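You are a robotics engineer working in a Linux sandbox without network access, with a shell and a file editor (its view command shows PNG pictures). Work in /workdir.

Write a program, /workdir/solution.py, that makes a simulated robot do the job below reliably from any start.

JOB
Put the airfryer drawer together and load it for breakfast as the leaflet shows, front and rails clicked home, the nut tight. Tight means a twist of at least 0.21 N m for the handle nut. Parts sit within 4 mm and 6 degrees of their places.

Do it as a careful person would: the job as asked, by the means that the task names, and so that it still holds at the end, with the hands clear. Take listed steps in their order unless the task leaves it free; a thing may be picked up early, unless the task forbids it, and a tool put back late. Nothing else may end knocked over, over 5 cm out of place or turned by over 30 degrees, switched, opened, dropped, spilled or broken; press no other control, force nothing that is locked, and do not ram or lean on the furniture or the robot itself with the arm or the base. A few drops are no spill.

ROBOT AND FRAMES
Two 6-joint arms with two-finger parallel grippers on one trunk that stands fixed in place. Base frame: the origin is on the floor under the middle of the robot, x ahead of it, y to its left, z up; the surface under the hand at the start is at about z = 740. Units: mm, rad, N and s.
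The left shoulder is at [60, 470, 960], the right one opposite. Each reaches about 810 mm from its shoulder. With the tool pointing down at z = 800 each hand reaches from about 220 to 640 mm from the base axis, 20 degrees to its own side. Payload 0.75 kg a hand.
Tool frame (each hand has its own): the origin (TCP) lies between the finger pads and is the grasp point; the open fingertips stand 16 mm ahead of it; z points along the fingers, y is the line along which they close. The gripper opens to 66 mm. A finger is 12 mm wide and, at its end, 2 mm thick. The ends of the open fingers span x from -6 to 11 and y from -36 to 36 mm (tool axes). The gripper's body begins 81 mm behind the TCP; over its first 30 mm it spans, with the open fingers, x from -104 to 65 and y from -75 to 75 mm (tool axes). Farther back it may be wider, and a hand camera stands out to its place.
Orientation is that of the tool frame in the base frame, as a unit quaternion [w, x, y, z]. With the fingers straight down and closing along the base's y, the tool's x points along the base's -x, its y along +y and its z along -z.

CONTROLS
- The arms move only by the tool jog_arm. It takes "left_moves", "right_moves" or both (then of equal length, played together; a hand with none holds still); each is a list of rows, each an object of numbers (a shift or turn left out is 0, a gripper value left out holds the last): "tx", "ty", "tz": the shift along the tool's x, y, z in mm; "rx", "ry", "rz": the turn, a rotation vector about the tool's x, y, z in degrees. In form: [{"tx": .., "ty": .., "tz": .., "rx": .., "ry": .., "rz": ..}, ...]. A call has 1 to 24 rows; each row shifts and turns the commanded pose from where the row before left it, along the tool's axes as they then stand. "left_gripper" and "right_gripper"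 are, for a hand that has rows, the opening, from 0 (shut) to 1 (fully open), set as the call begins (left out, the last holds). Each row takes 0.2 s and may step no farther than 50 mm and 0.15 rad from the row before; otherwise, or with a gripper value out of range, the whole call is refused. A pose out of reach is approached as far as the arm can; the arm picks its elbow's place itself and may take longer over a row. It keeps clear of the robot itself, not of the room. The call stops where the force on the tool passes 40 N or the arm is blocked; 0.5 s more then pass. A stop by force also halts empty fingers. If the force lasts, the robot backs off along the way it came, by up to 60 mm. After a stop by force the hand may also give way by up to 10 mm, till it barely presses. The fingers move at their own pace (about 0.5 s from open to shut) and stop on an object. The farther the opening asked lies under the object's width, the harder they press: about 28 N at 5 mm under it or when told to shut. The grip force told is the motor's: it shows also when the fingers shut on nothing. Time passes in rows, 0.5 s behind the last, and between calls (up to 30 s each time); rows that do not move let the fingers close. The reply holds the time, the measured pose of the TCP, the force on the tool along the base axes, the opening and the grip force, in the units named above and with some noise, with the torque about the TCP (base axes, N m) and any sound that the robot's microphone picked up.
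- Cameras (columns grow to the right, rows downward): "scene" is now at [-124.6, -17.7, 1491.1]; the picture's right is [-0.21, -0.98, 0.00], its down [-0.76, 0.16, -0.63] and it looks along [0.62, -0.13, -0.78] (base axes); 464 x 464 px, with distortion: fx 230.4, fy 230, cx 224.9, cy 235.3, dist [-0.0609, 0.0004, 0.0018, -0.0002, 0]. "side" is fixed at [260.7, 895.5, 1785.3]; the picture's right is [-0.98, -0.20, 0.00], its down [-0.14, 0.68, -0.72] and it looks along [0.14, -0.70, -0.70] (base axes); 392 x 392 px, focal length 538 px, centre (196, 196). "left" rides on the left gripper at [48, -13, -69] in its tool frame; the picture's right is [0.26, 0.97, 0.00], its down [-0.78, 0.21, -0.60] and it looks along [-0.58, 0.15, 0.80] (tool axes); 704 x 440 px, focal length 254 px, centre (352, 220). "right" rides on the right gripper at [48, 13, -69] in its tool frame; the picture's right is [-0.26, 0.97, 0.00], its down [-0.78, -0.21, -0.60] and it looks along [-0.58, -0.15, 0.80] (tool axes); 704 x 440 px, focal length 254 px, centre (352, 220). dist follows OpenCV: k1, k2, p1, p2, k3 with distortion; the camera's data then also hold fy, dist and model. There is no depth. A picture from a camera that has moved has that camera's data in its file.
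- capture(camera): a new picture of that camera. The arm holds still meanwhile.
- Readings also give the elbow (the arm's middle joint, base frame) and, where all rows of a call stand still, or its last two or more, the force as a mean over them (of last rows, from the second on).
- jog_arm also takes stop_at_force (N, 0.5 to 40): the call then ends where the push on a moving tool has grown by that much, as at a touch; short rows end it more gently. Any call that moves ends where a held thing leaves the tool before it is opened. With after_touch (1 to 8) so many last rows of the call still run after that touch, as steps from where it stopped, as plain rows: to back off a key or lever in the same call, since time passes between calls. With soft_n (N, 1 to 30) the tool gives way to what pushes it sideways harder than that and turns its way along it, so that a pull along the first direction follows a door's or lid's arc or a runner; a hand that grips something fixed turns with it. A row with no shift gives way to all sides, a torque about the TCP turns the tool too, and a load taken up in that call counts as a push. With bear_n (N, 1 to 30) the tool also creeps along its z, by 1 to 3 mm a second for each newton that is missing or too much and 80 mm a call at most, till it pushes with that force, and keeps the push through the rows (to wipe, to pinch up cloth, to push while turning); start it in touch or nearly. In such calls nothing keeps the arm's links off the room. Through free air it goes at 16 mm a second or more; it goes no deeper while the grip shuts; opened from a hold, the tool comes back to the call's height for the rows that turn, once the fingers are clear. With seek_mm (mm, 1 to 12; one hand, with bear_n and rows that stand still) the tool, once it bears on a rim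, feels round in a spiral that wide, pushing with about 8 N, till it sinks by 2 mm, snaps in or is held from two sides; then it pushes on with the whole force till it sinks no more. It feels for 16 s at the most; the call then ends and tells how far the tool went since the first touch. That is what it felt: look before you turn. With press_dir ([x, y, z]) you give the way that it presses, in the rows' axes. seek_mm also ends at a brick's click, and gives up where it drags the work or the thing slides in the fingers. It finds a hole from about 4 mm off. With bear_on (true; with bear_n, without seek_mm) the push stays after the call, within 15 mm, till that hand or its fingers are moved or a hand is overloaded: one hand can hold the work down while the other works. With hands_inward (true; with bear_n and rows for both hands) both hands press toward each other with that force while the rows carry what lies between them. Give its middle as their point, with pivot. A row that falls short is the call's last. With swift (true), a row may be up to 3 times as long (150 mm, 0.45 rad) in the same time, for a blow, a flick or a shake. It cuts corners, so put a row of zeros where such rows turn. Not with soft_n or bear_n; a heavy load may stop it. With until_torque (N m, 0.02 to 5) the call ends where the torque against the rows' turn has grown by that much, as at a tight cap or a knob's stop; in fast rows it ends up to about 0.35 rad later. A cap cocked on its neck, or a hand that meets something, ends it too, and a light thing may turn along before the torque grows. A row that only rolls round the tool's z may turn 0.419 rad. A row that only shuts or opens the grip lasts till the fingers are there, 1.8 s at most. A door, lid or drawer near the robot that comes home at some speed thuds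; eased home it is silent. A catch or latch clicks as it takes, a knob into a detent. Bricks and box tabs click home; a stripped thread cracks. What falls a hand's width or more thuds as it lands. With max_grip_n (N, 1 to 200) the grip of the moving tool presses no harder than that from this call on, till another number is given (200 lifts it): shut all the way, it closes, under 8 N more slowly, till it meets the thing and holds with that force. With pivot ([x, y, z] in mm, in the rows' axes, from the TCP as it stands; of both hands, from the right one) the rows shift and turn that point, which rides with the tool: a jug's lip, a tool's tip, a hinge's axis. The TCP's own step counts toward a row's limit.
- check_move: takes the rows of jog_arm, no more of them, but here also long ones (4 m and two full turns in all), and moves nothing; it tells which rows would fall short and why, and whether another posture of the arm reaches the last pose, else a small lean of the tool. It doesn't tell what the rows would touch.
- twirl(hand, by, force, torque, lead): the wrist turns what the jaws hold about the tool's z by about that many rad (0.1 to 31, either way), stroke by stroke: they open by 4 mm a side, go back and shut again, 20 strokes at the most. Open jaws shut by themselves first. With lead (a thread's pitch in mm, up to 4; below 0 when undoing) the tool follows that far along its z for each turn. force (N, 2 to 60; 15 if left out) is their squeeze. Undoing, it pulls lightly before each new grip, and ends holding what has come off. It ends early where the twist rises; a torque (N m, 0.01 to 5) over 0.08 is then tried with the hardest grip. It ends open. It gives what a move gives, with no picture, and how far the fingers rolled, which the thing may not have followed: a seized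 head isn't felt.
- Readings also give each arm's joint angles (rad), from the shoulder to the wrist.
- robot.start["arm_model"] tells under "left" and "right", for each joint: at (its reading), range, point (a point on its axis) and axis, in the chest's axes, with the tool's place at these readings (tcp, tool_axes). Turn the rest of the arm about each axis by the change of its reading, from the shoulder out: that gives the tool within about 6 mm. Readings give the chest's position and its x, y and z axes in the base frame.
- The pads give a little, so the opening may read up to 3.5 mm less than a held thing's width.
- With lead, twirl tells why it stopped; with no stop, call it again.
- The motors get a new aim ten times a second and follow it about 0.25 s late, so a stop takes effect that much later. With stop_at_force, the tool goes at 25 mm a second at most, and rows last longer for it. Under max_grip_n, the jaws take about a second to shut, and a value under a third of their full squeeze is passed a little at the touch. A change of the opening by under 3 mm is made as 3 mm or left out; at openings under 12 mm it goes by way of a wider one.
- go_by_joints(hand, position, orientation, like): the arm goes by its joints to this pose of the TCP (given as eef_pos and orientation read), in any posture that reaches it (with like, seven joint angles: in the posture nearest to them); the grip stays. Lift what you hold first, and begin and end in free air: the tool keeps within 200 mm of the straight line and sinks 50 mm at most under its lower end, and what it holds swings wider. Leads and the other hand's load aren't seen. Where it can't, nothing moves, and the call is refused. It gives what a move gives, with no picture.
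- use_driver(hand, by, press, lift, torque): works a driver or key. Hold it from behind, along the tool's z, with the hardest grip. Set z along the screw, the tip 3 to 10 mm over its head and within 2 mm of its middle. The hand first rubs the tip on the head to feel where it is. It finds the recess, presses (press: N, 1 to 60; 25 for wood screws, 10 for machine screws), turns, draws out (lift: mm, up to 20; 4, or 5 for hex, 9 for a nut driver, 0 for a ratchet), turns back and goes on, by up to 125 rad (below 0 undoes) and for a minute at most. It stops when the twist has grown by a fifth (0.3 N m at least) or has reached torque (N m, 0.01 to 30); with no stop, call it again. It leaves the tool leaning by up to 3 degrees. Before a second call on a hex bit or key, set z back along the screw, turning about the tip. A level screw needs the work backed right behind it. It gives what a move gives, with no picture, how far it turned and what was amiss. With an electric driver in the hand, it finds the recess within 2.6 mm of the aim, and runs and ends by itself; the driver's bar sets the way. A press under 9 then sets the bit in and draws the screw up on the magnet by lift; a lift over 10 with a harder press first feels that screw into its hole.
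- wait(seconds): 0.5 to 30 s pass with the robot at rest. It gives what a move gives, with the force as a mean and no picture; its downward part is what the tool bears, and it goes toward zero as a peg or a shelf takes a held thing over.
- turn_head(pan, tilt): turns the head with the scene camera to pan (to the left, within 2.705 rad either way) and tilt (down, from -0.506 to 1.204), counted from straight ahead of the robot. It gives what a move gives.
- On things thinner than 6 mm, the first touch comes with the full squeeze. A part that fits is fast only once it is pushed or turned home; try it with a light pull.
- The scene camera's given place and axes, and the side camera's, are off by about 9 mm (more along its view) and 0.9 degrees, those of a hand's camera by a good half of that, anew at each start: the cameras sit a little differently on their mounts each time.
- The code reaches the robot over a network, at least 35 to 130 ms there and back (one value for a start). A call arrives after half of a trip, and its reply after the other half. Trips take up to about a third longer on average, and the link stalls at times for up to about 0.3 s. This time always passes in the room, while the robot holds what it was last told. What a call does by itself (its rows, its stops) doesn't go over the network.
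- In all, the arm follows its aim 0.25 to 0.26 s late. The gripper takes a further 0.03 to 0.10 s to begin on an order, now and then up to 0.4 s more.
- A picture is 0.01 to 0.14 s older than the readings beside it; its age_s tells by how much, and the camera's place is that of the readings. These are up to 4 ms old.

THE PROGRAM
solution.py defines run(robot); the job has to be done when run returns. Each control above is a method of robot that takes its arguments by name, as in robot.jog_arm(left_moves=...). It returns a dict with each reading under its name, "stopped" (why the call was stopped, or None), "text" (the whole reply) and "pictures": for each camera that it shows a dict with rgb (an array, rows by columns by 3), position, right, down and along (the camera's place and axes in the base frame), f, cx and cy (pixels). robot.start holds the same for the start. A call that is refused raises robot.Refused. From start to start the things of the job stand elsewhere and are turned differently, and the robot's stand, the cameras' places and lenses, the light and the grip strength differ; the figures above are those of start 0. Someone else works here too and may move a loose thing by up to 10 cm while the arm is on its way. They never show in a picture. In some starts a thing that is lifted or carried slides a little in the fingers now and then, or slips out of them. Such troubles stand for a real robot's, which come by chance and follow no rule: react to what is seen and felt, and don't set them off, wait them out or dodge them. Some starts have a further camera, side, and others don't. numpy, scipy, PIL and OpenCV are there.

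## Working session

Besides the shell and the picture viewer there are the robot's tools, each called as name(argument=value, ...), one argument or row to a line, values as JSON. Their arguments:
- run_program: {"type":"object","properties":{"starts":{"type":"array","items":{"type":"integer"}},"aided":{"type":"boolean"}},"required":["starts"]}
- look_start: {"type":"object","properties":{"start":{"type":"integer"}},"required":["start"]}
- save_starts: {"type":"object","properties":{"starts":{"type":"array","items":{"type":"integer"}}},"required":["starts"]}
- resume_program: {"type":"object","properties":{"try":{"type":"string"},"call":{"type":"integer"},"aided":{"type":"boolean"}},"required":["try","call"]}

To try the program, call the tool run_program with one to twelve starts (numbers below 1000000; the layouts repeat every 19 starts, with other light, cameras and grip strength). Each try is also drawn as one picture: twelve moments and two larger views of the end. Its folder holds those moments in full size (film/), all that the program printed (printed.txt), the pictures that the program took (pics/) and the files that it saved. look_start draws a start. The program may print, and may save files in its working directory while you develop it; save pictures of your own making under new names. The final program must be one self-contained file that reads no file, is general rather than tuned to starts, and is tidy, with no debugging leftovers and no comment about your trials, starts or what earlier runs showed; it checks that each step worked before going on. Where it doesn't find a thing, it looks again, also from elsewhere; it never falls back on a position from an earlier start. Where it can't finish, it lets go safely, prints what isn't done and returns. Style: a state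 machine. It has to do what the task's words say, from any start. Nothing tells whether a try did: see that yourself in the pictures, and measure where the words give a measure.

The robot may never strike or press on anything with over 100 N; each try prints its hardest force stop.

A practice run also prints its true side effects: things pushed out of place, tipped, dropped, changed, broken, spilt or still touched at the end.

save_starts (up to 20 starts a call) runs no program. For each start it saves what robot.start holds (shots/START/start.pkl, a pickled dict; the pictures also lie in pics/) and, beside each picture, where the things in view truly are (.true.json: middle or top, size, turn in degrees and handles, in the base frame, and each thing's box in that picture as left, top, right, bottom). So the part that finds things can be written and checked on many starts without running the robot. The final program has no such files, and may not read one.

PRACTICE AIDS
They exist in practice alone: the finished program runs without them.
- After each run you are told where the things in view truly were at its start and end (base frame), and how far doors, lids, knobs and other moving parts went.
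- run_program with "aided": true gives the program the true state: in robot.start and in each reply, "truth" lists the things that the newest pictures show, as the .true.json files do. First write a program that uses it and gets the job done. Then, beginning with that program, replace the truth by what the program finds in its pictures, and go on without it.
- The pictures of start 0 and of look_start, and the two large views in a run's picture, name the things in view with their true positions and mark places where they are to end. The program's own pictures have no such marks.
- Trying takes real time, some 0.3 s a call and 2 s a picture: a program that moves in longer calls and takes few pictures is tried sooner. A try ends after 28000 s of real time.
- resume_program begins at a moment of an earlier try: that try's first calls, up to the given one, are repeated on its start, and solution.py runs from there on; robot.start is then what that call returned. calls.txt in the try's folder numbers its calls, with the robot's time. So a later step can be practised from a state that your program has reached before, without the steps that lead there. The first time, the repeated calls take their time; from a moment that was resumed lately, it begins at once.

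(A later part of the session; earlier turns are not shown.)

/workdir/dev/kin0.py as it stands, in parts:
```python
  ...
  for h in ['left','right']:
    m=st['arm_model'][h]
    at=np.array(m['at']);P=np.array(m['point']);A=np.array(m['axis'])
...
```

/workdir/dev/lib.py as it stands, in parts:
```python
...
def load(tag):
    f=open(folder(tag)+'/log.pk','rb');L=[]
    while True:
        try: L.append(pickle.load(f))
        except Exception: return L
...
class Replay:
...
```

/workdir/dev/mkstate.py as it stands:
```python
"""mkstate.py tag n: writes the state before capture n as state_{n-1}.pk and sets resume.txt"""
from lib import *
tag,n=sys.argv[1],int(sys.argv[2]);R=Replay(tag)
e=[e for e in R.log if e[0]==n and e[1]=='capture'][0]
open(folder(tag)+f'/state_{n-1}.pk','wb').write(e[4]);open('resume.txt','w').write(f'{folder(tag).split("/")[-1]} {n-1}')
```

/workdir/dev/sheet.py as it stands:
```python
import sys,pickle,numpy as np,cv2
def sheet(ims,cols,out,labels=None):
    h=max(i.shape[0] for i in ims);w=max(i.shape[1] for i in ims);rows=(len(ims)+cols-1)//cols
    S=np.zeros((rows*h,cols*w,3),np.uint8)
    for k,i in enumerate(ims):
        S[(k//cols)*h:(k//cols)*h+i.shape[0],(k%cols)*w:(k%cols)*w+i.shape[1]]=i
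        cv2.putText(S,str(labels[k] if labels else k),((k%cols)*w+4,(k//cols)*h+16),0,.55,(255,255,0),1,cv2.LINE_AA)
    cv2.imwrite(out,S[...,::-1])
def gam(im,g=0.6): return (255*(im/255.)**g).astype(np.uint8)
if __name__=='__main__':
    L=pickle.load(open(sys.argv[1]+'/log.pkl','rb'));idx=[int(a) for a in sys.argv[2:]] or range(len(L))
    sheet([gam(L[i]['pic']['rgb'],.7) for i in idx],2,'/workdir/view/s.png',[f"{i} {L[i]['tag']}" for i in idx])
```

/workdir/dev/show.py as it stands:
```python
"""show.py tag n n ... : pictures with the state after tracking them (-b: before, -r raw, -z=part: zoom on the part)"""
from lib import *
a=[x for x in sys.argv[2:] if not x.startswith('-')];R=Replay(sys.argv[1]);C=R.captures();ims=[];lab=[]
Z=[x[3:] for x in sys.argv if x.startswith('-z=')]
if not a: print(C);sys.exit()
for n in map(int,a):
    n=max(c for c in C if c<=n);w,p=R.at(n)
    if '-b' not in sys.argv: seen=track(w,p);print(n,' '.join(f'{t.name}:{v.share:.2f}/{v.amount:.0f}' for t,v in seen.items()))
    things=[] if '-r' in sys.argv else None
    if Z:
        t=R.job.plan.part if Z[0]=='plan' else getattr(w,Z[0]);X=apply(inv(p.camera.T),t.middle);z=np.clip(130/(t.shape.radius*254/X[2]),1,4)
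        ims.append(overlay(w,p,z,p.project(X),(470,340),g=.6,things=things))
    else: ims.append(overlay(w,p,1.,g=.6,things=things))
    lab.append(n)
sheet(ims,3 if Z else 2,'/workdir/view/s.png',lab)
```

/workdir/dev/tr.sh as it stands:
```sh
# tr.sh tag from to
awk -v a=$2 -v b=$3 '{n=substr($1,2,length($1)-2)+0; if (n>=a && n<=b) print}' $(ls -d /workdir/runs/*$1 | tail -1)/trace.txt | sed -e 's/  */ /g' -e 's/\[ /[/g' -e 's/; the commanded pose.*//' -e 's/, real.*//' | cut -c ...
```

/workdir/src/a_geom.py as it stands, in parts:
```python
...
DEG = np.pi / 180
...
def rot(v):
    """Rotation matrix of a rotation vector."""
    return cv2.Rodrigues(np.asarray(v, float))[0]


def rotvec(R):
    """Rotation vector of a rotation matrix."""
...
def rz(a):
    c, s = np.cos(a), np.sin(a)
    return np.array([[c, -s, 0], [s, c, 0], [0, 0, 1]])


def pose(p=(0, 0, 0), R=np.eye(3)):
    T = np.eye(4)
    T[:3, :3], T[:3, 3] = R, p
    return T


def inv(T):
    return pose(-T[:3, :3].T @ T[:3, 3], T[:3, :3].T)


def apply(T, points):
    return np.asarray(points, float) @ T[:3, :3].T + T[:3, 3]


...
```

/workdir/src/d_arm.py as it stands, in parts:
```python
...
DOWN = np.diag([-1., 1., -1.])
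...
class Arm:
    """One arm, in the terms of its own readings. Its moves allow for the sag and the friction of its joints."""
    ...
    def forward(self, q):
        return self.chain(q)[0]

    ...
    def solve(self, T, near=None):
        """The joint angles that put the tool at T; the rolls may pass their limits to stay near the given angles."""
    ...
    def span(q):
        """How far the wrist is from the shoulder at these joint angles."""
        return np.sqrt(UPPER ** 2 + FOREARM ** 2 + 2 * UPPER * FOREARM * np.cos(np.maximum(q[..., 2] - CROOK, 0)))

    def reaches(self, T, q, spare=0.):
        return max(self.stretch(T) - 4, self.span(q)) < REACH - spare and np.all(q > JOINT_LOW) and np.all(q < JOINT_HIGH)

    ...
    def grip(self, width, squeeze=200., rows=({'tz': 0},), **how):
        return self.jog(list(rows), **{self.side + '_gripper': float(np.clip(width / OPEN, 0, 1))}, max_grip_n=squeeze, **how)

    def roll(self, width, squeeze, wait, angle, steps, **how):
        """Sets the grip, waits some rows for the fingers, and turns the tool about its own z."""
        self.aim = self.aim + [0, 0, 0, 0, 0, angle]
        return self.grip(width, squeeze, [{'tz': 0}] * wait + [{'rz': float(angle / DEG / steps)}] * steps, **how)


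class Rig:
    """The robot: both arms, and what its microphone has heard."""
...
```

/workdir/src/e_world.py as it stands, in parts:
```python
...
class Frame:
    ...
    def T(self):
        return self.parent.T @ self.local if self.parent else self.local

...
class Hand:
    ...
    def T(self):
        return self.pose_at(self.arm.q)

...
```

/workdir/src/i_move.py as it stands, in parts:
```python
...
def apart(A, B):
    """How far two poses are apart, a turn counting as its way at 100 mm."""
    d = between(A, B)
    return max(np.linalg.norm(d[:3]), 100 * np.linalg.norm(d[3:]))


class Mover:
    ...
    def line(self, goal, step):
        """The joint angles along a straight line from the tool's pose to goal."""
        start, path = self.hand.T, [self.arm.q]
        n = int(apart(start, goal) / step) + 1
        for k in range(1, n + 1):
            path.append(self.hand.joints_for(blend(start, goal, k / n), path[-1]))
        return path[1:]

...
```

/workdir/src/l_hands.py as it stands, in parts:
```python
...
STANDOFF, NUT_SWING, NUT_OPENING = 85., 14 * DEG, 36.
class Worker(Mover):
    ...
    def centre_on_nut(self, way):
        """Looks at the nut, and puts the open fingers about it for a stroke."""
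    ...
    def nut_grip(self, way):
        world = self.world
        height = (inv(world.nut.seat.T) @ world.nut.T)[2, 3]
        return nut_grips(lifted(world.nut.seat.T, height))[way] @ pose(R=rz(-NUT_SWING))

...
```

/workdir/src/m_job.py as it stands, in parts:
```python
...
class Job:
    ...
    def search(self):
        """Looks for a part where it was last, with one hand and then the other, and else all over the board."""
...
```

```bash
cd /workdir/dev; export OMP_NUM_THREADS=1 OPENBLAS_NUM_THREADS=1 PYTHONPATH=.:$PYTHONPATH; cat > tmp.py <<'E'
from lib import *
R=Replay('037_start208')
e=[e for e in R.log if e[1]=='capture'][5]
print([t for t in e[3]['truth'] if t['name'] in('handle nut','drawer handle')]); print([k for k in e[3]])
E
python3 tmp.py; python3 show.py 037_start208 550 600 -r | tail -2; cat t_nut2.py | tail -30
```

```text
[{'name': 'drawer handle', 'centre': [224.0, 41.0, 812.0], 'size': [100.0, 28.0, 18.0], 'yaw': 179.0, 'tilt': 0, 'foot_top_z': [803.0, 821.0]}, {'name': 'handle nut', 'centre': [259.0, 41.0, 828.0], 'size': [29.0, 29.0, 15.0], 'yaw': 88.0, 'tilt': 0, 'foot_top_z': [821.0, 836.0]}]
['stopped', 'text', 'taken', 'truth', 'pictures']
547 board:0.79/40 pan:0.72/41 front:0.81/110 plate:0.78/27 nut:0.77/45 handle:0.75/79
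597 board:0.84/35 pan:0.74/41 front:0.80/113 plate:0.79/25 nut:0.80/45 handle:0.76/84
def run(robot):
    w,M,spy=begin(robot,'/workdir/runs/021_start0/state_k3.pk')
    m=M['right'];h=m.hand;a=m.arm
    def tell(r): return ' '.join(f"{t['centre']}{t['yaw']:.0f}/{t['tilt']}" for t in r['truth'] if t['name'] in('handle nut','drawer handle','fryer pan'))
    def station(turn):
        T=w.front.T@pose((26.4,0,(inv(w.front.T)@w.nut.T)[2,3]+13),rz(0)@DOWN)@pose(R=rz(np.pi))@pose(-PAD*[0,0,1],rz(turn));return T
    th=14
    def stroke(grip,tq,n):
        r=w.rig.call('jog_arm',right_moves=[{'tz':0}]*6+[{'rz':2*th/n}]*n,right_gripper=0,max_grip_n=grip,until_torque=tq);wd=a.width;turned=rotvec(station(0)[:3,:3].T@h.T[:3,:3])[2]/DEG
        if r['stopped']: a.lose_step()
        r2=w.rig.call('jog_arm',right_moves=[{'tz':0}]*2+[{'rz':-(turned+th)/2 if r['stopped'] else -th}]*2,right_gripper=36/66)
        print(grip,tq,r['right_wrist_torque'],r['right_grip_force'],wd,'%.1f'%turned,r['stopped'])
        w.pan.loosen(spread((2,2,.1),(.1,.1,1)));w.nut.loosen(spread((.2,.2,.3),.5));w.handle.loosen(spread((.2,.2,.2),(.5,1,2)))
        m.look();print('   ',tell(spy.last),rel(h.T,station(0)),'%.1f'%(inv(w.front.T)@w.nut.T)[2,3],rel(w.handle.T,w.front.T));m.come_to(station(-th*DEG),1.)
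        return r['stopped']
    for k in range(10):
        if stroke(15,.08,4): break
    print([t for t in spy.last.get('truth',[]) if 'nut' in t['name']]);spy.mark('snug')
    for tq in (.2,.25,.3,.3,.35,.4,.5,.6,.8): stroke(200,tq,10)
```

View /workdir/view/s.png

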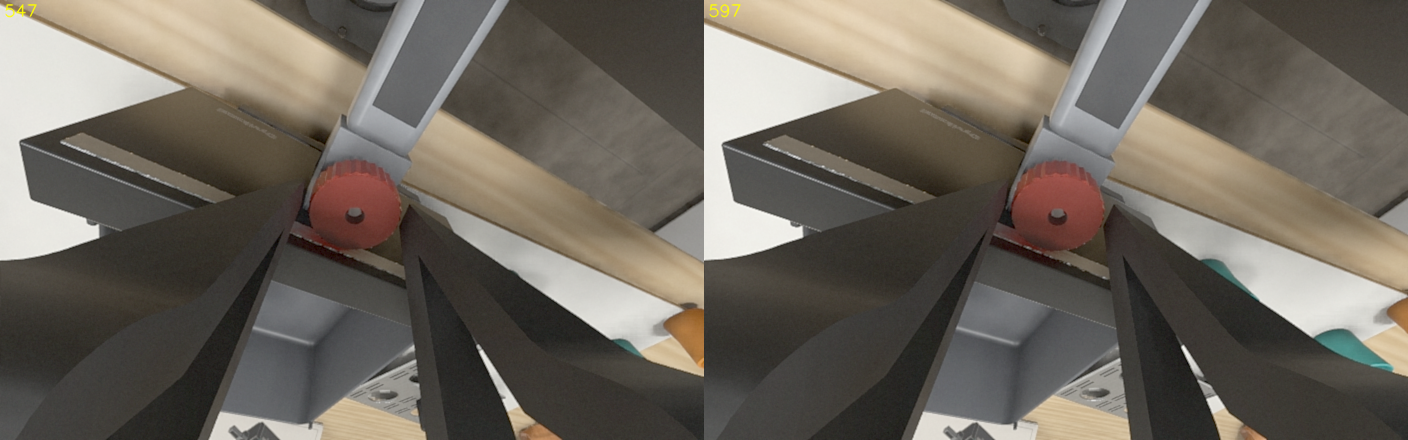

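```bash
cd /workdir/dev; export OMP_NUM_THREADS=1 OPENBLAS_NUM_THREADS=1 PYTHONPATH=.:$PYTHONPATH; python3 mkstate.py 028_start208 638; cat > exp.py <<'E'
def when(job,name,spy): return True
def experiment(job,spy):
    w=job.world;worker=min(job.workers.values(),key=lambda m:np.linalg.norm(m.hand.T[:3,3]-w.nut.middle));arm=worker.arm;s=arm.side
    way=min((0,1),key=lambda k:apart(worker.hand.T,worker.nut_grip(k)));rng=np.random.default_rng(1)
    def truth():
        d={t['name']:t for t in spy.cap['truth']};return f"n{(d['handle nut']['yaw']-d['fryer pan']['yaw'])%360:.0f},p{d['fryer pan']['yaw']:.0f},h{d['drawer handle']['yaw']%360:.0f}"
    out=[]
    for k in range(45):
        worker.centre_on_nut(way);out+=[truth()]
        a=rng.uniform(-5,8);arm.roll(NUT_OPENING,200.,0,a*DEG,1)
        st=arm.roll(0,200.,4,(32-a)*DEG,10,**({'until_torque':.25} if k%3==0 else {}));r=spy.last;out+=[f"({'T'*(k%3==0)}{'S'+st[15:17] if st else ''} {r[s+'_wrist_torque'][2]:.2f}{r.get('heard') or ''})"]
        if st: arm.grip(NUT_OPENING)
        else: arm.roll(NUT_OPENING,200.,3,-32*DEG,2)
    print(' '.join(out))
E

```

```text
(no output)
```

resume_program(
  try="028_start208",
  call=637,
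  aided=true,
)

```text
start 208: the program ran to its end; ended at 1676 s after 277 calls; force stops 0; side effects: none; picture: runs/038_start208/film.png
truly, at the start (base frame, mm): fryer pan middle [530.0, 47.0, 789.0], turned -175.0 degrees; drawer handle middle [379.0, -145.0, 757.0], turned 75.0 degrees; crisper plate middle [532.0, 285.0, 773.0], turned 74.0 degrees; teal egg mould middle [322.0, 217.0, 768.0], turned -106.0 degrees; orange egg mould middle [278.0, 443.0, 768.0], turned -2.0 degrees; orange egg mould middle [429.0, 483.0, 765.0], turned -144.0 degrees; teal egg mould middle [349.0, 426.0, 768.0], turned -89.0 degrees; sausage spit middle [440.0, -263.0, 763.0], turned -89.0 degrees; sausage spit middle [441.0, -303.0, 763.0], turned -89.0 degrees; sausage spit middle [441.0, -343.0, 763.0], turned -89.0 degrees; sausage spit middle [442.0, -383.0, 763.0], turned -89.0 degrees; drawer front middle [503.0, -161.0, 790.0], turned -89.0 degrees; handle nut middle [310.0, -140.0, 755.0], turned -89.0 degrees; notched rail middle [365.0, 41.0, 761.0], turned -89.0 degrees; notched rail middle [313.0, 40.0, 761.0], turned -89.0 degrees; white kitchen board middle [440.0, 22.0, 755.0], turned -89.0 degrees
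truly, at the end (base frame, mm): fryer pan middle [382.0, 34.0, 789.0], turned 172.0 degrees; drawer handle middle [228.0, 54.0, 812.0], turned 175.0 degrees; crisper plate middle [533.0, 285.0, 773.0], turned 74.0 degrees; teal egg mould middle [323.0, 217.0, 768.0], turned -106.0 degrees; orange egg mould middle [279.0, 443.0, 768.0], turned -2.0 degrees; orange egg mould middle [430.0, 487.0, 765.0], turned -145.0 degrees; teal egg mould middle [350.0, 426.0, 768.0], turned -89.0 degrees; sausage spit middle [440.0, -263.0, 763.0], turned -89.0 degrees; sausage spit middle [441.0, -303.0, 763.0], turned -89.0 degrees; sausage spit middle [441.0, -343.0, 763.0], turned -89.0 degrees; sausage spit middle [442.0, -383.0, 763.0], turned -89.0 degrees; drawer front middle [274.0, 50.0, 800.0], turned 172.0 degrees; handle nut middle [262.0, 51.0, 828.0], turned 22.0 degrees; notched rail middle [588.0, -295.0, 761.0], turned -86.0 degrees; notched rail middle [384.0, 273.0, 761.0], turned -80.0 degrees; white kitchen board middle [440.0, 22.0, 755.0], turned -89.0 degrees
n213,p175,h178 (TS7  -0.25) n212,p175,h178 ( 0.37) n210,p175,h177 ( 0.26) n210,p175,h177 (T 0.43) n209,p175,h177 ( 0.44) n210,p174,h177 ( 0.30) n209,p175,h177 (T 0.51) n209,p175,h177 ( 0.52) n210,p174,h177 ( 0.42) n210,p174,h177 (TS7  -0.26) n210,p174,h177 ( 0.43) n210,p174,h177 ( 0.42) n210,p174,h177 (TS7  -0.23) n210,p174,h176 ( 0.48) n210,p174,h176 ( 0.47) n209,p174,h176 (TS7  -0.23) n210,p173,h176 ( 0.51) n210,p173,h176 ( 0.44) n210,p173,h176 (TS7  -0.28) n210,p173,h176 ( 0.46) n210,p173,h176 ( 0.50) n210,p173,h176 (TS7  -0.21) n210,p173,h176 ( 0.48) n210,p173,h176 ( 0.46) n210,p173,h176 (T 0.47) n210,p173,h176 ( 0.52) n210,p173,h176 ( 0.50) n210,p173,h176 (TS7  -0.25) n210,p173,h176 ( 0.33) n210,p174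,h176 ( 0.46) n210,p174,h176 (TS7  -0.18) n210,p174,h176 ( 0.37) n210,p174,h177 ( 0.40) n209,p174,h176 (T 0.47) n209,p174,h176 ( 0.47) n210,p173,h176 ( 0.50) n210,p173,h176 (TS7  -0.27) n210,p173,h176 ( 0.47) n210,p173,h175 ( 0.44) n210,p173,h175 (TS7  -0.18) n210,p173,h175 ( 0.45) n210,p172,h175 ( 0.49) n210,p172,h175 (TS7  -0.19) n210,p172,h175 ( 0.47) n210,p172,h175 ( 0.49)
JUDGE 14/14 seen, worst 425.5 handle[-3  2  0]y3t0 plate[-103 -270   -4]y82t0 mould[  50 -137   -4]y0t0 mould[ 215 -355   -4]y0t0 mould[  72 -419   -6]y0t17
calls 914 clock 1676 real 241 cpu 21 troubles 0
```

```bash
cd /workdir/dev; export OMP_NUM_THREADS=1 OPENBLAS_NUM_THREADS=1 PYTHONPATH=.:$PYTHONPATH; rm exp.py; sh tr.sh 028_start200 190 240 150; cat > tmp.py <<'E'
from lib import *
R=Replay('028_start200')
for e in R.log:
    if 203<=e[0]<=218 and e[1]!='capture':
        s='left' if ('left_moves' in e[2] or e[2].get('hand')=='left') else 'right'
        print(e[0],e[1],s,len(e[2].get(s+'_moves',[])),np.array(e[3][s+'_joint angles']),np.array(e[3][s+'_eef_pos']),e[3]['stopped'])
E
python3 tmp.py; python3 show.py 028_start200 204 211 >/dev/null
```

```text
[191] look l board:0.86/51 pan:0.80/39 front:0.71/93 mould:0.73/30 rail:0.80/26 seat [0.4 -0.8 30.5] rot[-0.2 -0.1 0.3]
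[192] look r front:0.79/89 seat [0.8 -0.3 29.9] rot[-0. -0.2 0.2] grip [0.4 -0.2 1.8] rot[-0.1 -0.1 0.1] w19.6
[194] jog_arm: stopped in row 6 (right hand): it sank and bears again, or is held from two sides
[194] seek [[-1.0, -0.6, -23.6]]
[195] look r front:0.80/89 seat [0.3 0.1 -0.3] rot[-0.1 0.6 -0.2] grip [0.7 -0.2 2.1] rot[-0.2 -1.3 0.1] w19.6
[197] == check (401 s
[198] look l board:0.86/53 pan:0.76/30 front:0.73/94 mould:0.73/30 rail:0.80/27 
[199] look r board:0.84/42 pan:0.74/56 front:0.77/72 plate:0.84/41 mould:0.82/26 rail:0.84/26 
[199] sits front [0.3 0.2 0.1] rot[-0.2 0.3 0.2]
[199] == fetch handle cost 1.4 right tilt 20 at [32. 0. 13.] final (401 s
[203] look r board:0.86/38 spit:0.85/26 spit:0.84/26 spit:0.84/27 handle:0.81/71 rail:0.84/42 
[205] look r board:0.85/33 spit:0.84/27 spit:0.81/27 spit:0.84/27 handle:0.82/86 rail:0.85/42 
[214] !! fetch: the fingers did not get the handle
[214] == recover (427 s
[215] !! recover: jog_arm was refused: row 1 steps farther than a row can; nothing moved
[215] == recover (429 s
[217] == search handle (432 s
[221] look r board:0.86/32 spit:0.85/38 spit:0.85/39 spit:0.84/35 spit:0.84/39 handle:0.83/54 rail:0.85/46 
[221] == fetch handle cost 1.4 right tilt 20 at [32. 0. 13.] final (439 s
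[224] look r board:0.86/42 spit:0.83/25 handle:0.82/86 
[226] look r board:0.86/43 spit:0.84/25 spit:0.84/26 spit:0.84/26 handle:0.82/86 
[237] !! fetch: the fingers did not get the handle
[237] == recover (473 s
[238] !! recover: jog_arm was refused: row 4 steps farther than a row can; nothing moved
[238] == recover (475 s
[240] == search handle (478 s
204 jog_arm right 9 [ 1.01  0.07  0.    2.64 -0.85  0.73  0.27] [ 244.8 -361.7  811.3] None
206 jog_arm right 9 [ 1.01  0.07  0.    2.65 -0.84  0.73  0.27] [ 240.6 -368.8  808.9] None
207 jog_arm right 9 [ 1.    0.07  0.    2.65 -0.82  0.73  0.26] [ 239.8 -371.6  807.9] None
208 jog_arm right 8 [ 0.99  0.07  0.    2.65 -0.8   0.74  0.25] [ 238.4 -375.9  807.9] None
209 jog_arm right 9 [ 0.97  0.08  0.    2.65 -0.79  0.75  0.25] [ 238.1 -380.6  807.2] None
210 jog_arm right 13 [ 0.96  0.03  0.    2.65 -0.67  0.84  0.21] [ 225.1 -393.6  818.5] None
211 jog_arm right 15 [ 0.98 -0.04  0.    2.63 -0.55  0.96  0.18] [ 211.4 -397.7  836.1] None
212 jog_arm right 20 [ 1.   -0.18  0.    2.56 -0.38  1.32  0.23] [ 182.5 -411.8  888.5] None
213 jog_arm right 1 [ 1.01 -0.18  0.    2.56 -0.38  1.32  0.24] [ 182.2 -410.8  889.2] None
214 jog_arm right 1 [ 1.01 -0.18  0.    2.56 -0.38  1.32  0.24] [ 182.2 -410.6  889. ] None
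215 jog_arm left 8 [ 0.26 -0.71  0.    2.38 -1.13  0.29  1.15] [ 398.   433.6 1152.1] None
216 jog_arm left 9 [ 0.36 -0.91  0.    2.43 -0.89  0.46  0.91] [ 346.8  434.4 1157.9] None
217 jog_arm right 9 [ 1.01 -0.18  0.    2.56 -0.38  1.32  0.24] [ 182.2 -410.6  888.7] None
218 jog_arm left 8 [ 0.2  -0.51  0.    2.3  -1.79  0.21  1.83] [ 451.7  433.7 1150.3] None
```

View /workdir/view/s.png

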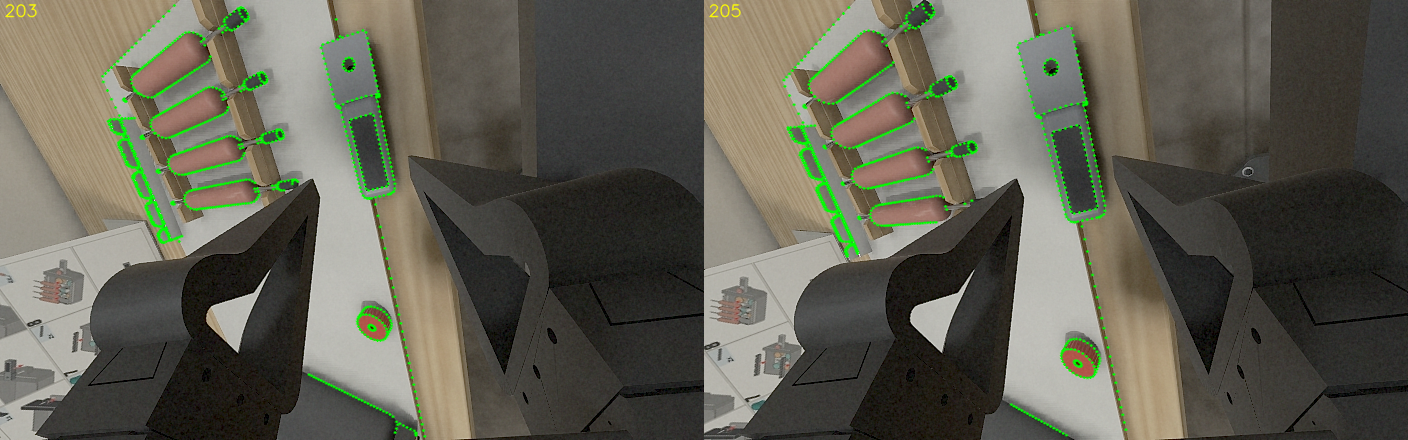

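```bash
cd /workdir/dev; export OMP_NUM_THREADS=1 OPENBLAS_NUM_THREADS=1 PYTHONPATH=.:$PYTHONPATH; cat > tmp.py <<'E'
from lib import *
R=Replay('028_start200')
std=None
for e in R.log:
    if e[0] in(202,204,206,212):
        print(e[0],[l[:230] for l in e[3]['text'].split('\n') if not l.startswith(('left_','right_','chest','head','clock'))], [k for k in e[3] if not k.startswith(('left_','right_','chest','head','clock'))])
print([j['range'] for j in R.start['arm_model']['right']['joints']] if 'joints' in R.start['arm_model']['right'] else R.start['arm_model']['right'])
import collections,re
C=collections.Counter();ex={}
for f in sorted(glob.glob('/workdir/runs/028_*')):
    L=load(f.split('/')[-1])
    for e in L[1:]:
        for l in e[3]['text'].split('\n'):
            if not l.startswith(('left_','right_','chest','head','clock')):
                k=re.sub(r'[-\d.]+','#',l)[:150];C[k]+=1
                if 'short' in l or 'reach' in l:
                    s='left' if 'left_moves' in e[2] else 'right';ex.setdefault(k,[]).append((f[-3:],e[0],s[0],np.delete(np.array(e[3][s+'_joint angles']),2)))
for k,v in C.most_common(): print(v,k)
pickle.dump(ex,open('/tmp/ex.pk','wb'))
E
python3 tmp.py
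```

```text
202 ["right joints allow a turn about the tool's z of: [2.793, -3.142]"] ['stopped', 'text', "right joints allow a turn about the tool's z of", 'truth']
204 ["right hand out of reach, approached as far as the arm can: row 4 (row 4: the arm would meet the robot's body; short by 7.0 mm and 0.0 rad)", "right joints allow a turn about the tool's z of: [0.0, -0.349]"] ['stopped', 'text', 'right hand out of reach, approached as far as the arm can', "right joints allow a turn about the tool's z of", 'truth']
206 ["right hand out of reach, approached as far as the arm can: row 5 (row 5: the arm would meet the robot's body; short by 5.0 mm and 0.0 rad)", "right joints allow a turn about the tool's z of: [0.0, -0.175]"] ['stopped', 'text', 'right hand out of reach, approached as far as the arm can', "right joints allow a turn about the tool's z of", 'truth']
212 ["right hand out of reach, approached as far as the arm can: row 3 (row 3: the arm would meet the robot's body; short by 16.0 mm and 0.052 rad)", "right joints allow a turn about the tool's z of: [1.745, 0.0]"] ['stopped', 'text', 'right hand out of reach, approached as far as the arm can', "right joints allow a turn about the tool's z of", 'truth']
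{'at': [0.6929, 0.06528, 0.0, 1.52838, -0.00017, 1.5701, 0.68923], 'range': [[-3.05433, 3.05433], [-1.81514, 1.22173], [0.0, 0.0], [0.03491, 3.10669], [-3.05433, 3.05433], [-1.8326, 2.19911], [-3.05433, 3.05433]], 'point': [[60.0, -470.0, -48.1], [60.0, -470.0, 0.0], [60.0, -470.0, 0.0], [120.8, -419.6, 295.5], [274.6, -291.8, 290.9], [351.5, -228.0, 288.7], [349.8, -229.5, 183.9]], 'axis': [[0.0, 0.0, 1.0], [-0.6388, 0.7694, 0.0], [0.0, 0.0, 0.0], [-0.6388, 0.7694, 0.0], [0.7692, 0.6386, -0.0227], [-0.6388, 0.7694, -0.0003], [-0.0167, -0.0142, -0.9998]], 'slides': [False, False, False, False, False, False, False], 'tcp': [348.3, -230.8, 89.0], 'tool_axes': [[-0.9999, -0.0028, 0.016], [-0.003, 0.9999, -0.0142], [-0.0159, -0.0142, -0.9998]]}
3122 right joints allow a turn about the tool's z of: [#, #]
2964 left joints allow a turn about the tool's z of: [#, #]
2035 taken
45 the right tool went since the first touch: [#, #, #]
31 right hand out of reach, approached as far as the arm can: row # (row #: the arm would meet the robot's body; short by # mm and # rad)
25 stopped in row # (left hand): the torque grew by the amount asked; the commanded pose is now the measured one
20 stopped in row # (right hand): it sank and bears again, or is held from two sides; the commanded pose is now the measured one
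17 stopped in row # (right hand): the torque grew by the amount asked; the commanded pose is now the measured one
15 heard: snap
15 stops so far: #, the hardest at # N
8 stopped in row # (right hand): the force on the tool passed its limit at # N (the readings are from after the stop); the commanded pose is now the mea
6 the left tool went since the first touch: [#, #, #]
6 stopped in row # (left hand): it sank and bears again, or is held from two sides; the commanded pose is now the measured one
2 right hand out of reach, approached as far as the arm can: row # (row #: the arm can't take that pose from this posture; short by # mm and # rad)
1 right hand out of reach, approached as far as the arm can: row # (row #: joint # at its end (# is at the shoulder); short by # mm and # rad)
1 stopped in row # (left hand): the held thing left the tool; the commanded pose is now the measured one
```

```bash
cd /workdir/dev; export OMP_NUM_THREADS=1 OPENBLAS_NUM_THREADS=1 PYTHONPATH=.:$PYTHONPATH; python3 - <<'E'
import pickle,numpy as np
np.set_printoptions(precision=2,suppress=True)
ex=pickle.load(open('/tmp/ex.pk','rb'))
for k,v in ex.items():
    print(k[50:110]);seen=set()
    for a in v:
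        if (a[0],a[1]//30) not in seen: seen.add((a[0],a[1]//30));print('  ',*a)
E
cat build.py; cat > t_body.py <<'E'
import pickle,re
def run(robot):
    rig=Rig(robot);arm=rig.arms['right'];rng=np.random.default_rng(0);out=[]
    T0=arm.forward(arm.q)
    for k in range(260):
        while True:
            T=pose((rng.uniform(120,330),rng.uniform(-620,150),rng.uniform(750,1000)),rot(np.r_[rng.normal(size=2)*.55,0])@rz(rng.uniform(-np.pi,np.pi))@DOWN)
            q=arm.solve(T)
            if arm.reaches(T,q,5) and abs(q[3])<1.9 and q[4]>.3 and abs(q[5])<2.7: break
        qs=list(np.linspace(arm.q,q,13));rows=[]
        for a,b in zip(qs,qs[1:]):
            step=inv(arm.forward(a))@arm.forward(b);rows.append(dict(zip(('tx','ty','tz','rx','ry','rz'),map(float,np.r_[step[:3,3],rotvec(step[:3,:3])/DEG]))))
        try: r=robot.check_move(right_moves=rows)
        except robot.Refused as e: print(e);continue
        out.append((qs,r['text']))
        if k<4: print(r['text'][:400])
    pickle.dump(out,open('body.pk','wb'))
E
cd ..; python3 dev/build.py body
```

```text
arm can: row # (row #: the arm would meet the robot's body; 
   200 204 r [ 1.01  0.07  2.64 -0.85  0.73  0.27]
   200 210 r [ 0.96  0.03  2.65 -0.67  0.84  0.21]
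   200 240 r [ 0.9  -0.28  2.64 -0.18  0.93 -0.07]
arm can: row # (row #: the arm can't take that pose from thi
   203 311 r [ 0.7   0.82  1.12 -0.26  1.35 -0.99]
   212 229 r [0.48 0.67 1.45 0.42 1.01 1.61]
arm can: row # (row #: joint # at its end (# is at the shoul
   206 266 r [ 2.19 -1.15  2.44 -1.54  2.1   1.33]
"""python3 dev/build.py [test]  -> solution.py (with dev/t_<test>.py appended)"""
import sys,glob
def source(): return '\n\n'.join(open(f).read() for f in sorted(glob.glob('/workdir/src/*.py')))
if __name__=='__main__':
    s=source()
    for a in sys.argv[1:]: s+='\n\n'+open(f'/workdir/dev/t_{a}.py').read()
    open('/workdir/solution.py','w').write(s);compile(s,'s','exec');print(s.count('\n'),'lines')
2624 lines
```

run_program(
  starts=[0],
  aided=true,
)

```text
start 0: the program ran to its end; ended at 12 s after 260 calls; force stops 0; side effects: none; picture: runs/039_start0/film.png
truly, at the start (base frame, mm): fryer pan middle [495.0, -111.0, 789.0], turned -90.0 degrees; drawer handle middle [365.0, -280.0, 757.0], turned -90.0 degrees; crisper plate middle [535.0, 117.0, 773.0], turned -19.0 degrees; teal egg mould middle [280.0, 211.0, 768.0], turned -127.0 degrees; orange egg mould middle [352.0, 76.0, 768.0], turned -170.0 degrees; orange egg mould middle [360.0, 167.0, 768.0], turned 88.0 degrees; teal egg mould middle [411.0, 311.0, 768.0], turned 70.0 degrees; sausage spit middle [436.0, -404.0, 763.0], turned -90.0 degrees; sausage spit middle [436.0, -444.0, 763.0], turned -90.0 degrees; sausage spit middle [436.0, -484.0, 763.0], turned -90.0 degrees; sausage spit middle [436.0, -524.0, 763.0], turned -90.0 degrees; drawer front middle [500.0, -304.0, 790.0], turned -90.0 degrees; handle nut middle [308.0, -280.0,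 755.0], turned -90.0 degrees; notched rail middle [365.0, -100.0, 761.0], turned -90.0 degrees; notched rail middle [322.0, -116.0, 753.0], turned 82.0 degrees; white kitchen board middle [440.0, -120.0, 755.0], turned -90.0 degrees
truly, at the end (base frame, mm): fryer pan middle [495.0, -111.0, 789.0], turned -90.0 degrees; drawer handle middle [365.0, -280.0, 757.0], turned -90.0 degrees; crisper plate middle [535.0, 117.0, 773.0], turned -19.0 degrees; teal egg mould middle [280.0, 211.0, 768.0], turned -127.0 degrees; orange egg mould middle [352.0, 76.0, 768.0], turned -170.0 degrees; orange egg mould middle [360.0, 167.0, 768.0], turned 88.0 degrees; teal egg mould middle [411.0, 311.0, 768.0], turned 70.0 degrees; sausage spit middle [436.0, -404.0, 763.0], turned -90.0 degrees; sausage spit middle [436.0, -444.0, 763.0], turned -90.0 degrees; sausage spit middle [436.0, -484.0, 763.0], turned -90.0 degrees; sausage spit middle [436.0, -524.0, 763.0], turned -90.0 degrees; drawer front middle [500.0, -304.0, 790.0], turned -90.0 degrees; handle nut middle [308.0, -280.0, 755.0], turned -90.0 degrees; notched rail middle [365.0, -100.0, 761.0], turned -90.0 degrees; notched rail middle [322.0, -116.0, 753.0], turned 82.0 degrees; white kitchen board middle [440.0, -120.0, 755.0], turned -90.0 degrees
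right hand would fall short: row 7, 8, 9, 10, 11, 12 (row 7: the arm would meet the other arm; short by 14.0 mm and 0.192 rad; another posture of the arm reaches the last pose)
every row is in reach
every row is in reach
every row is in reach
```

```bash
cd /workdir/dev; export OMP_NUM_THREADS=1 OPENBLAS_NUM_THREADS=1 PYTHONPATH=.:$PYTHONPATH; cat > tmp.py <<'E'
from lib import *
import re,collections
D=pickle.load(open('/workdir/runs/039_start0/body.pk','rb'))
arm=Arm(None,'right');C=collections.Counter();good=[];bad=[]
for qs,t in D:
    m=re.search(r'\(row (\d+): ([^;]*);',t)
    if not m: good+=qs[1:];C['ok']+=1;continue
    k=int(m[1]);C[m[2]]+=1;good+=qs[1:k]
    if 'body' in m[2]: bad.append((qs[k-1],qs[k],t))
print(C)
for a,b,t in bad[:40]:
    T=arm.forward(b);print(b,T[:3,3].round(),apply(T,(0,0,-200)).round(),'span %.0f'%arm.span(b),re.search('short by ([^;)]*)',t)[1])
good=np.array(good);print(np.sort(good[:,2])[-12:])
pickle.dump((good,bad),open('/tmp/body.pk','wb'))
E
python3 tmp.py
```

```text
Counter({'ok': 164, "the arm would meet the robot's body": 75, 'the arm would meet the other arm': 21})
[-1.09 -0.31  2.72  0.66  1.16  0.78] [ 210. -516.  883.] [ 136. -617. 1039.] span 183 8.0 mm and 0.087 rad
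[ 0.3   0.14  2.7  -0.37  0.59 -0.44] [ 205. -467.  773.] [ 240. -414.  962.] span 189 29.0 mm and 0.105 rad
[ 1.01  0.09  2.35 -0.03  0.81  0.18] [ 202. -255.  825.] [ 210. -233. 1023.] span 288 13.0 mm and 0.052 rad
[0.91 0.8  1.46 0.73 1.61 0.69] [191. -81. 827.] [358. -83. 937.] span 489 4.0 mm and 0.017 rad
[ 1.55  0.16  2.29 -0.48  1.22  1.04] [ 152. -259.  857.] [  66. -173. 1016.] span 302 19.0 mm and 0.105 rad
[1.18 0.78 1.34 0.75 0.83 1.31] [183.  92. 814.] [254.   0. 976.] span 509 35.0 mm and 0.087 rad
[ 1.37  0.8   1.93 -1.48  1.62  0.95] [ 325. -157.  854.] [133. -99. 852.] span 393 15.0 mm and 0.105 rad
[ 1.13  0.58  2.12 -0.46  1.53  1.43] [ 219. -339.  823.] [ 205. -159.  907.] span 347 4.0 mm and 0.017 rad
[ 0.77 -0.51  2.65 -0.07  1.18  1.21] [ 159. -392.  894.] [ 174. -360. 1090.] span 205 18.0 mm and 0.017 rad
[ 1.58  0.62  1.74 -1.24  0.7   1.74] [176.  44. 818.] [ 55. -35. 956.] span 435 48.0 mm and 0.122 rad
[ 1.47  0.81  1.36 -0.74  1.45 -1.58] [239. -41. 823.] [112.  34. 958.] span 507 14.0 mm and 0.14 rad
[-0.04  0.15  2.62 -0.47  1.14 -2.16] [ 147. -556.  831.] [ 272. -479.  967.] span 212 23.0 mm and 0.157 rad
[ 0.57 -0.03  2.76 -0.76  1.13 -0.15] [ 199. -528.  857.] [ 204. -377.  987.] span 174 30.0 mm and 0.157 rad
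[ 1.68  0.67  1.56 -1.03  1.28  0.37] [172.   1. 863.] [  7.  -2. 976.] span 471 11.0 mm and 0.052 rad
[ 1.19  0.04  2.61 -0.58  0.75 -1.23] [ 197. -327.  811.] [ 139. -271.  994.] span 217 17.0 mm and 0.192 rad
[ 0.34  0.28  2.64 -0.7   0.74 -1.46] [ 220. -505.  772.] [ 254. -400.  939.] span 208 20.0 mm and 0.14 rad
[-0.12 -0.73  2.65 -0.18  1.27  1.82] [ 172. -518.  923.] [ 184. -485. 1120.] span 203 7.0 mm and 0.035 rad
[ 1.79 -1.11  2.75 -0.6   1.68 -1.89] [ 165. -422.  964.] [  47. -415. 1126.] span 175 10.0 mm and 0.122 rad
[0.56 0.7  2.03 0.25 1.4  1.54] [ 202. -324.  769.] [ 365. -280.  877.] span 368 6.0 mm and 0.035 rad
[ 1.11  0.97  0.99  0.32  1.74 -0.33] [207. -34. 806.] [308.  31. 966.] span 559 12.0 mm and 0.052 rad
[ 1.29  0.42  1.97 -0.44  1.2  -0.4 ] [ 221. -197.  823.] [ 165. -104.  992.] span 382 8.0 mm and 0.087 rad
[ 1.18 -0.57  2.58 -0.3   1.65 -0.74] [ 140. -434.  951.] [ 121. -322. 1116.] span 223 16.0 mm and 0.105 rad
[ 1.62 -1.18  2.88 -0.53  1.32  0.04] [ 154. -394.  920.] [  58. -427. 1092.] span 139 18.0 mm and 0.105 rad
[ 1.34  0.58  1.84 -0.64  1.39 -0.58] [ 245. -189.  821.] [152. -68. 951.] span 412 18.0 mm and 0.227 rad
[ 1.25  0.15  2.52 -0.85  0.91  0.27] [ 238. -315.  825.] [ 137. -242.  981.] span 241 12.0 mm and 0.105 rad
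[-1.2   0.8   2.59  1.67  1.4  -2.14] [ 312. -578.  798.] [ 125. -639.  835.] span 220 31.0 mm and 0.209 rad
[ 1.42  0.54  1.74 -0.36  1.39 -0.88] [ 180. -144.  827.] [124. -42. 990.] span 434 20.0 mm and 0.192 rad
[ 1.04  0.38  2.37 -0.28  1.81  2.66] [ 152. -420.  912.] [ 203. -228.  940.] span 282 20.0 mm and 0.157 rad
[1.11 0.95 1.21 0.59 1.16 0.09] [197.  32. 750.] [296.   3. 922.] span 530 16.0 mm and 0.017 rad
[ 1.36  0.28  2.12 -0.6   0.49  0.05] [199. -85. 829.] [ 133. -134. 1012.] span 348 22.0 mm and 0.122 rad
[-0.89  0.1   2.47  0.29  0.97 -2.03] [ 211. -580.  819.] [ 219. -666. 1000.] span 255 4.0 mm and 0.017 rad
[ 0.14 -0.27  2.84 -1.45  0.84 -1.25] [ 275. -590.  891.] [ 199. -451. 1013.] span 150 11.0 mm and 0.105 rad
[-0.63 -0.19  2.64  0.03  0.89 -1.84] [ 186. -557.  839.] [ 217. -584. 1035.] span 208 21.0 mm and 0.07 rad
[ 1.25  0.56  1.7  -0.1   1.04  0.71] [203. -86. 796.] [197. -51. 993.] span 442 19.0 mm and 0.035 rad
[ 1.38 -0.07  2.51 -0.39  0.74  2.43] [ 153. -252.  840.] [ 103. -242. 1034.] span 243 26.0 mm and 0.052 rad
[-1.03  0.21  2.47  0.32  1.31  1.42] [ 170. -537.  845.] [ 191. -689.  973.] span 255 21.0 mm and 0.192 rad
[ 1.2   0.65  1.72 -0.35  1.53  0.31] [ 236. -205.  812.] [218. -61. 950.] span 439 4.0 mm and 0.017 rad
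[ 1.07  1.09  1.15  1.45  1.1  -1.16] [186. 131. 788.] [313.  -5. 862.] span 538 30.0 mm and 0.105 rad
[1.03 1.01 1.3  0.21 1.98 2.  ] [ 197. -168.  789.] [322. -34. 870.] span 516 13.0 mm and 0.07 rad
[ 1.07  0.35  1.99  0.71  0.78 -1.76] [174. -73. 837.] [ 241. -142. 1012.] span 378 15.0 mm and 0.122 rad
[2.75 2.75 2.76 2.77 2.77 2.78 2.78 2.79 2.81 2.87 2.87 2.9 ]
```

```bash
cd /workdir/dev; export OMP_NUM_THREADS=1 OPENBLAS_NUM_THREADS=1 PYTHONPATH=.:$PYTHONPATH; cat > tmp.py <<'E'
from lib import *
from scipy.optimize import differential_evolution as de
good,bad=pickle.load(open('/tmp/body.pk','rb'));arm=Arm(None,'right')
good=[q for q in good if arm.forward(q)[0,3]<345];bad=[b for a,b,t in bad]
P=np.vstack([np.mgrid[-104:66:28,-75:76:37.5,-111:-80:30].reshape(3,-1).T,np.mgrid[-50:51:50,-55:56:55,-230:-110:40].reshape(3,-1).T,[(0,k*y,z) for k in(1,-1) for y,z in((35,16),(65,-40))],[(66,0,-62)]])
X=np.array([apply(arm.forward(q),P) for q in good+bad]);y=np.r_[np.zeros(len(good)),np.ones(len(bad))]>0
im=np.full((700,1000,3),255,np.uint8)
def px(p): return (int(300-p[1]*.9+100),int(650-p[0]*1.8))
for Xi in X[~y]:
    for p in Xi:
        if p[2]<930: cv2.circle(im,px(p),1,(0,160,0),-1)
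for Xi in X[y]:
    Z=Xi[Xi[:,2]<1000]
    if len(Z): cv2.circle(im,px(Z[Z[:,0].argmin()]),4,(0,0,255),-1)
for x in (0,50,100,150,200): cv2.putText(im,str(x),(0,px((x,0))[1]),0,.5,(0,0,0));cv2.line(im,(30,px((x,0))[1]),(1000,px((x,0))[1]),(200,200,200))
for yy in (0,-200,-470): cv2.putText(im,str(yy),(px((0,yy))[0],690),0,.5,(0,0,0))
s=cv2.imread('/workdir/start0/pics/000_side.png');im[:392,:392]=np.minimum(im[:392,:392],255)*0+s
cv2.imwrite('/workdir/view/s.png',im)
def gapf(p,X):
    a=np.maximum(X[...,0]-p[0],X[...,2]-p[1]);b=np.maximum(np.hypot(X[...,0]-60,X[...,1]+470)-p[2],X[...,2]-p[3])
    c=np.maximum(np.hypot(X[...,0],X[...,1])-p[4],X[...,2]-p[5])
    return np.minimum(np.minimum(a,b),c).min(1)
def loss(p):
    g=gapf(p,X);return np.sum(np.where(y,3/(1+np.exp(-g/5)),1/(1+np.exp(g/5))))
r=de(loss,[(50,200),(800,1200),(40,150),(850,1200),(80,250),(800,1300)],seed=0,maxiter=40,tol=1e-3);g=gapf(r.x,X)
print(r.x,'missed',np.sort(g[y&(g>0)]).round(),'false',np.sum(~y&(g<0)),len(good))
E
python3 tmp.py
```

```text
[183.33 826.22  96.12 936.06 180.79 834.6 ] missed [ 0.  2.  6.  8. 10. 10. 18.] false 44 2068
```

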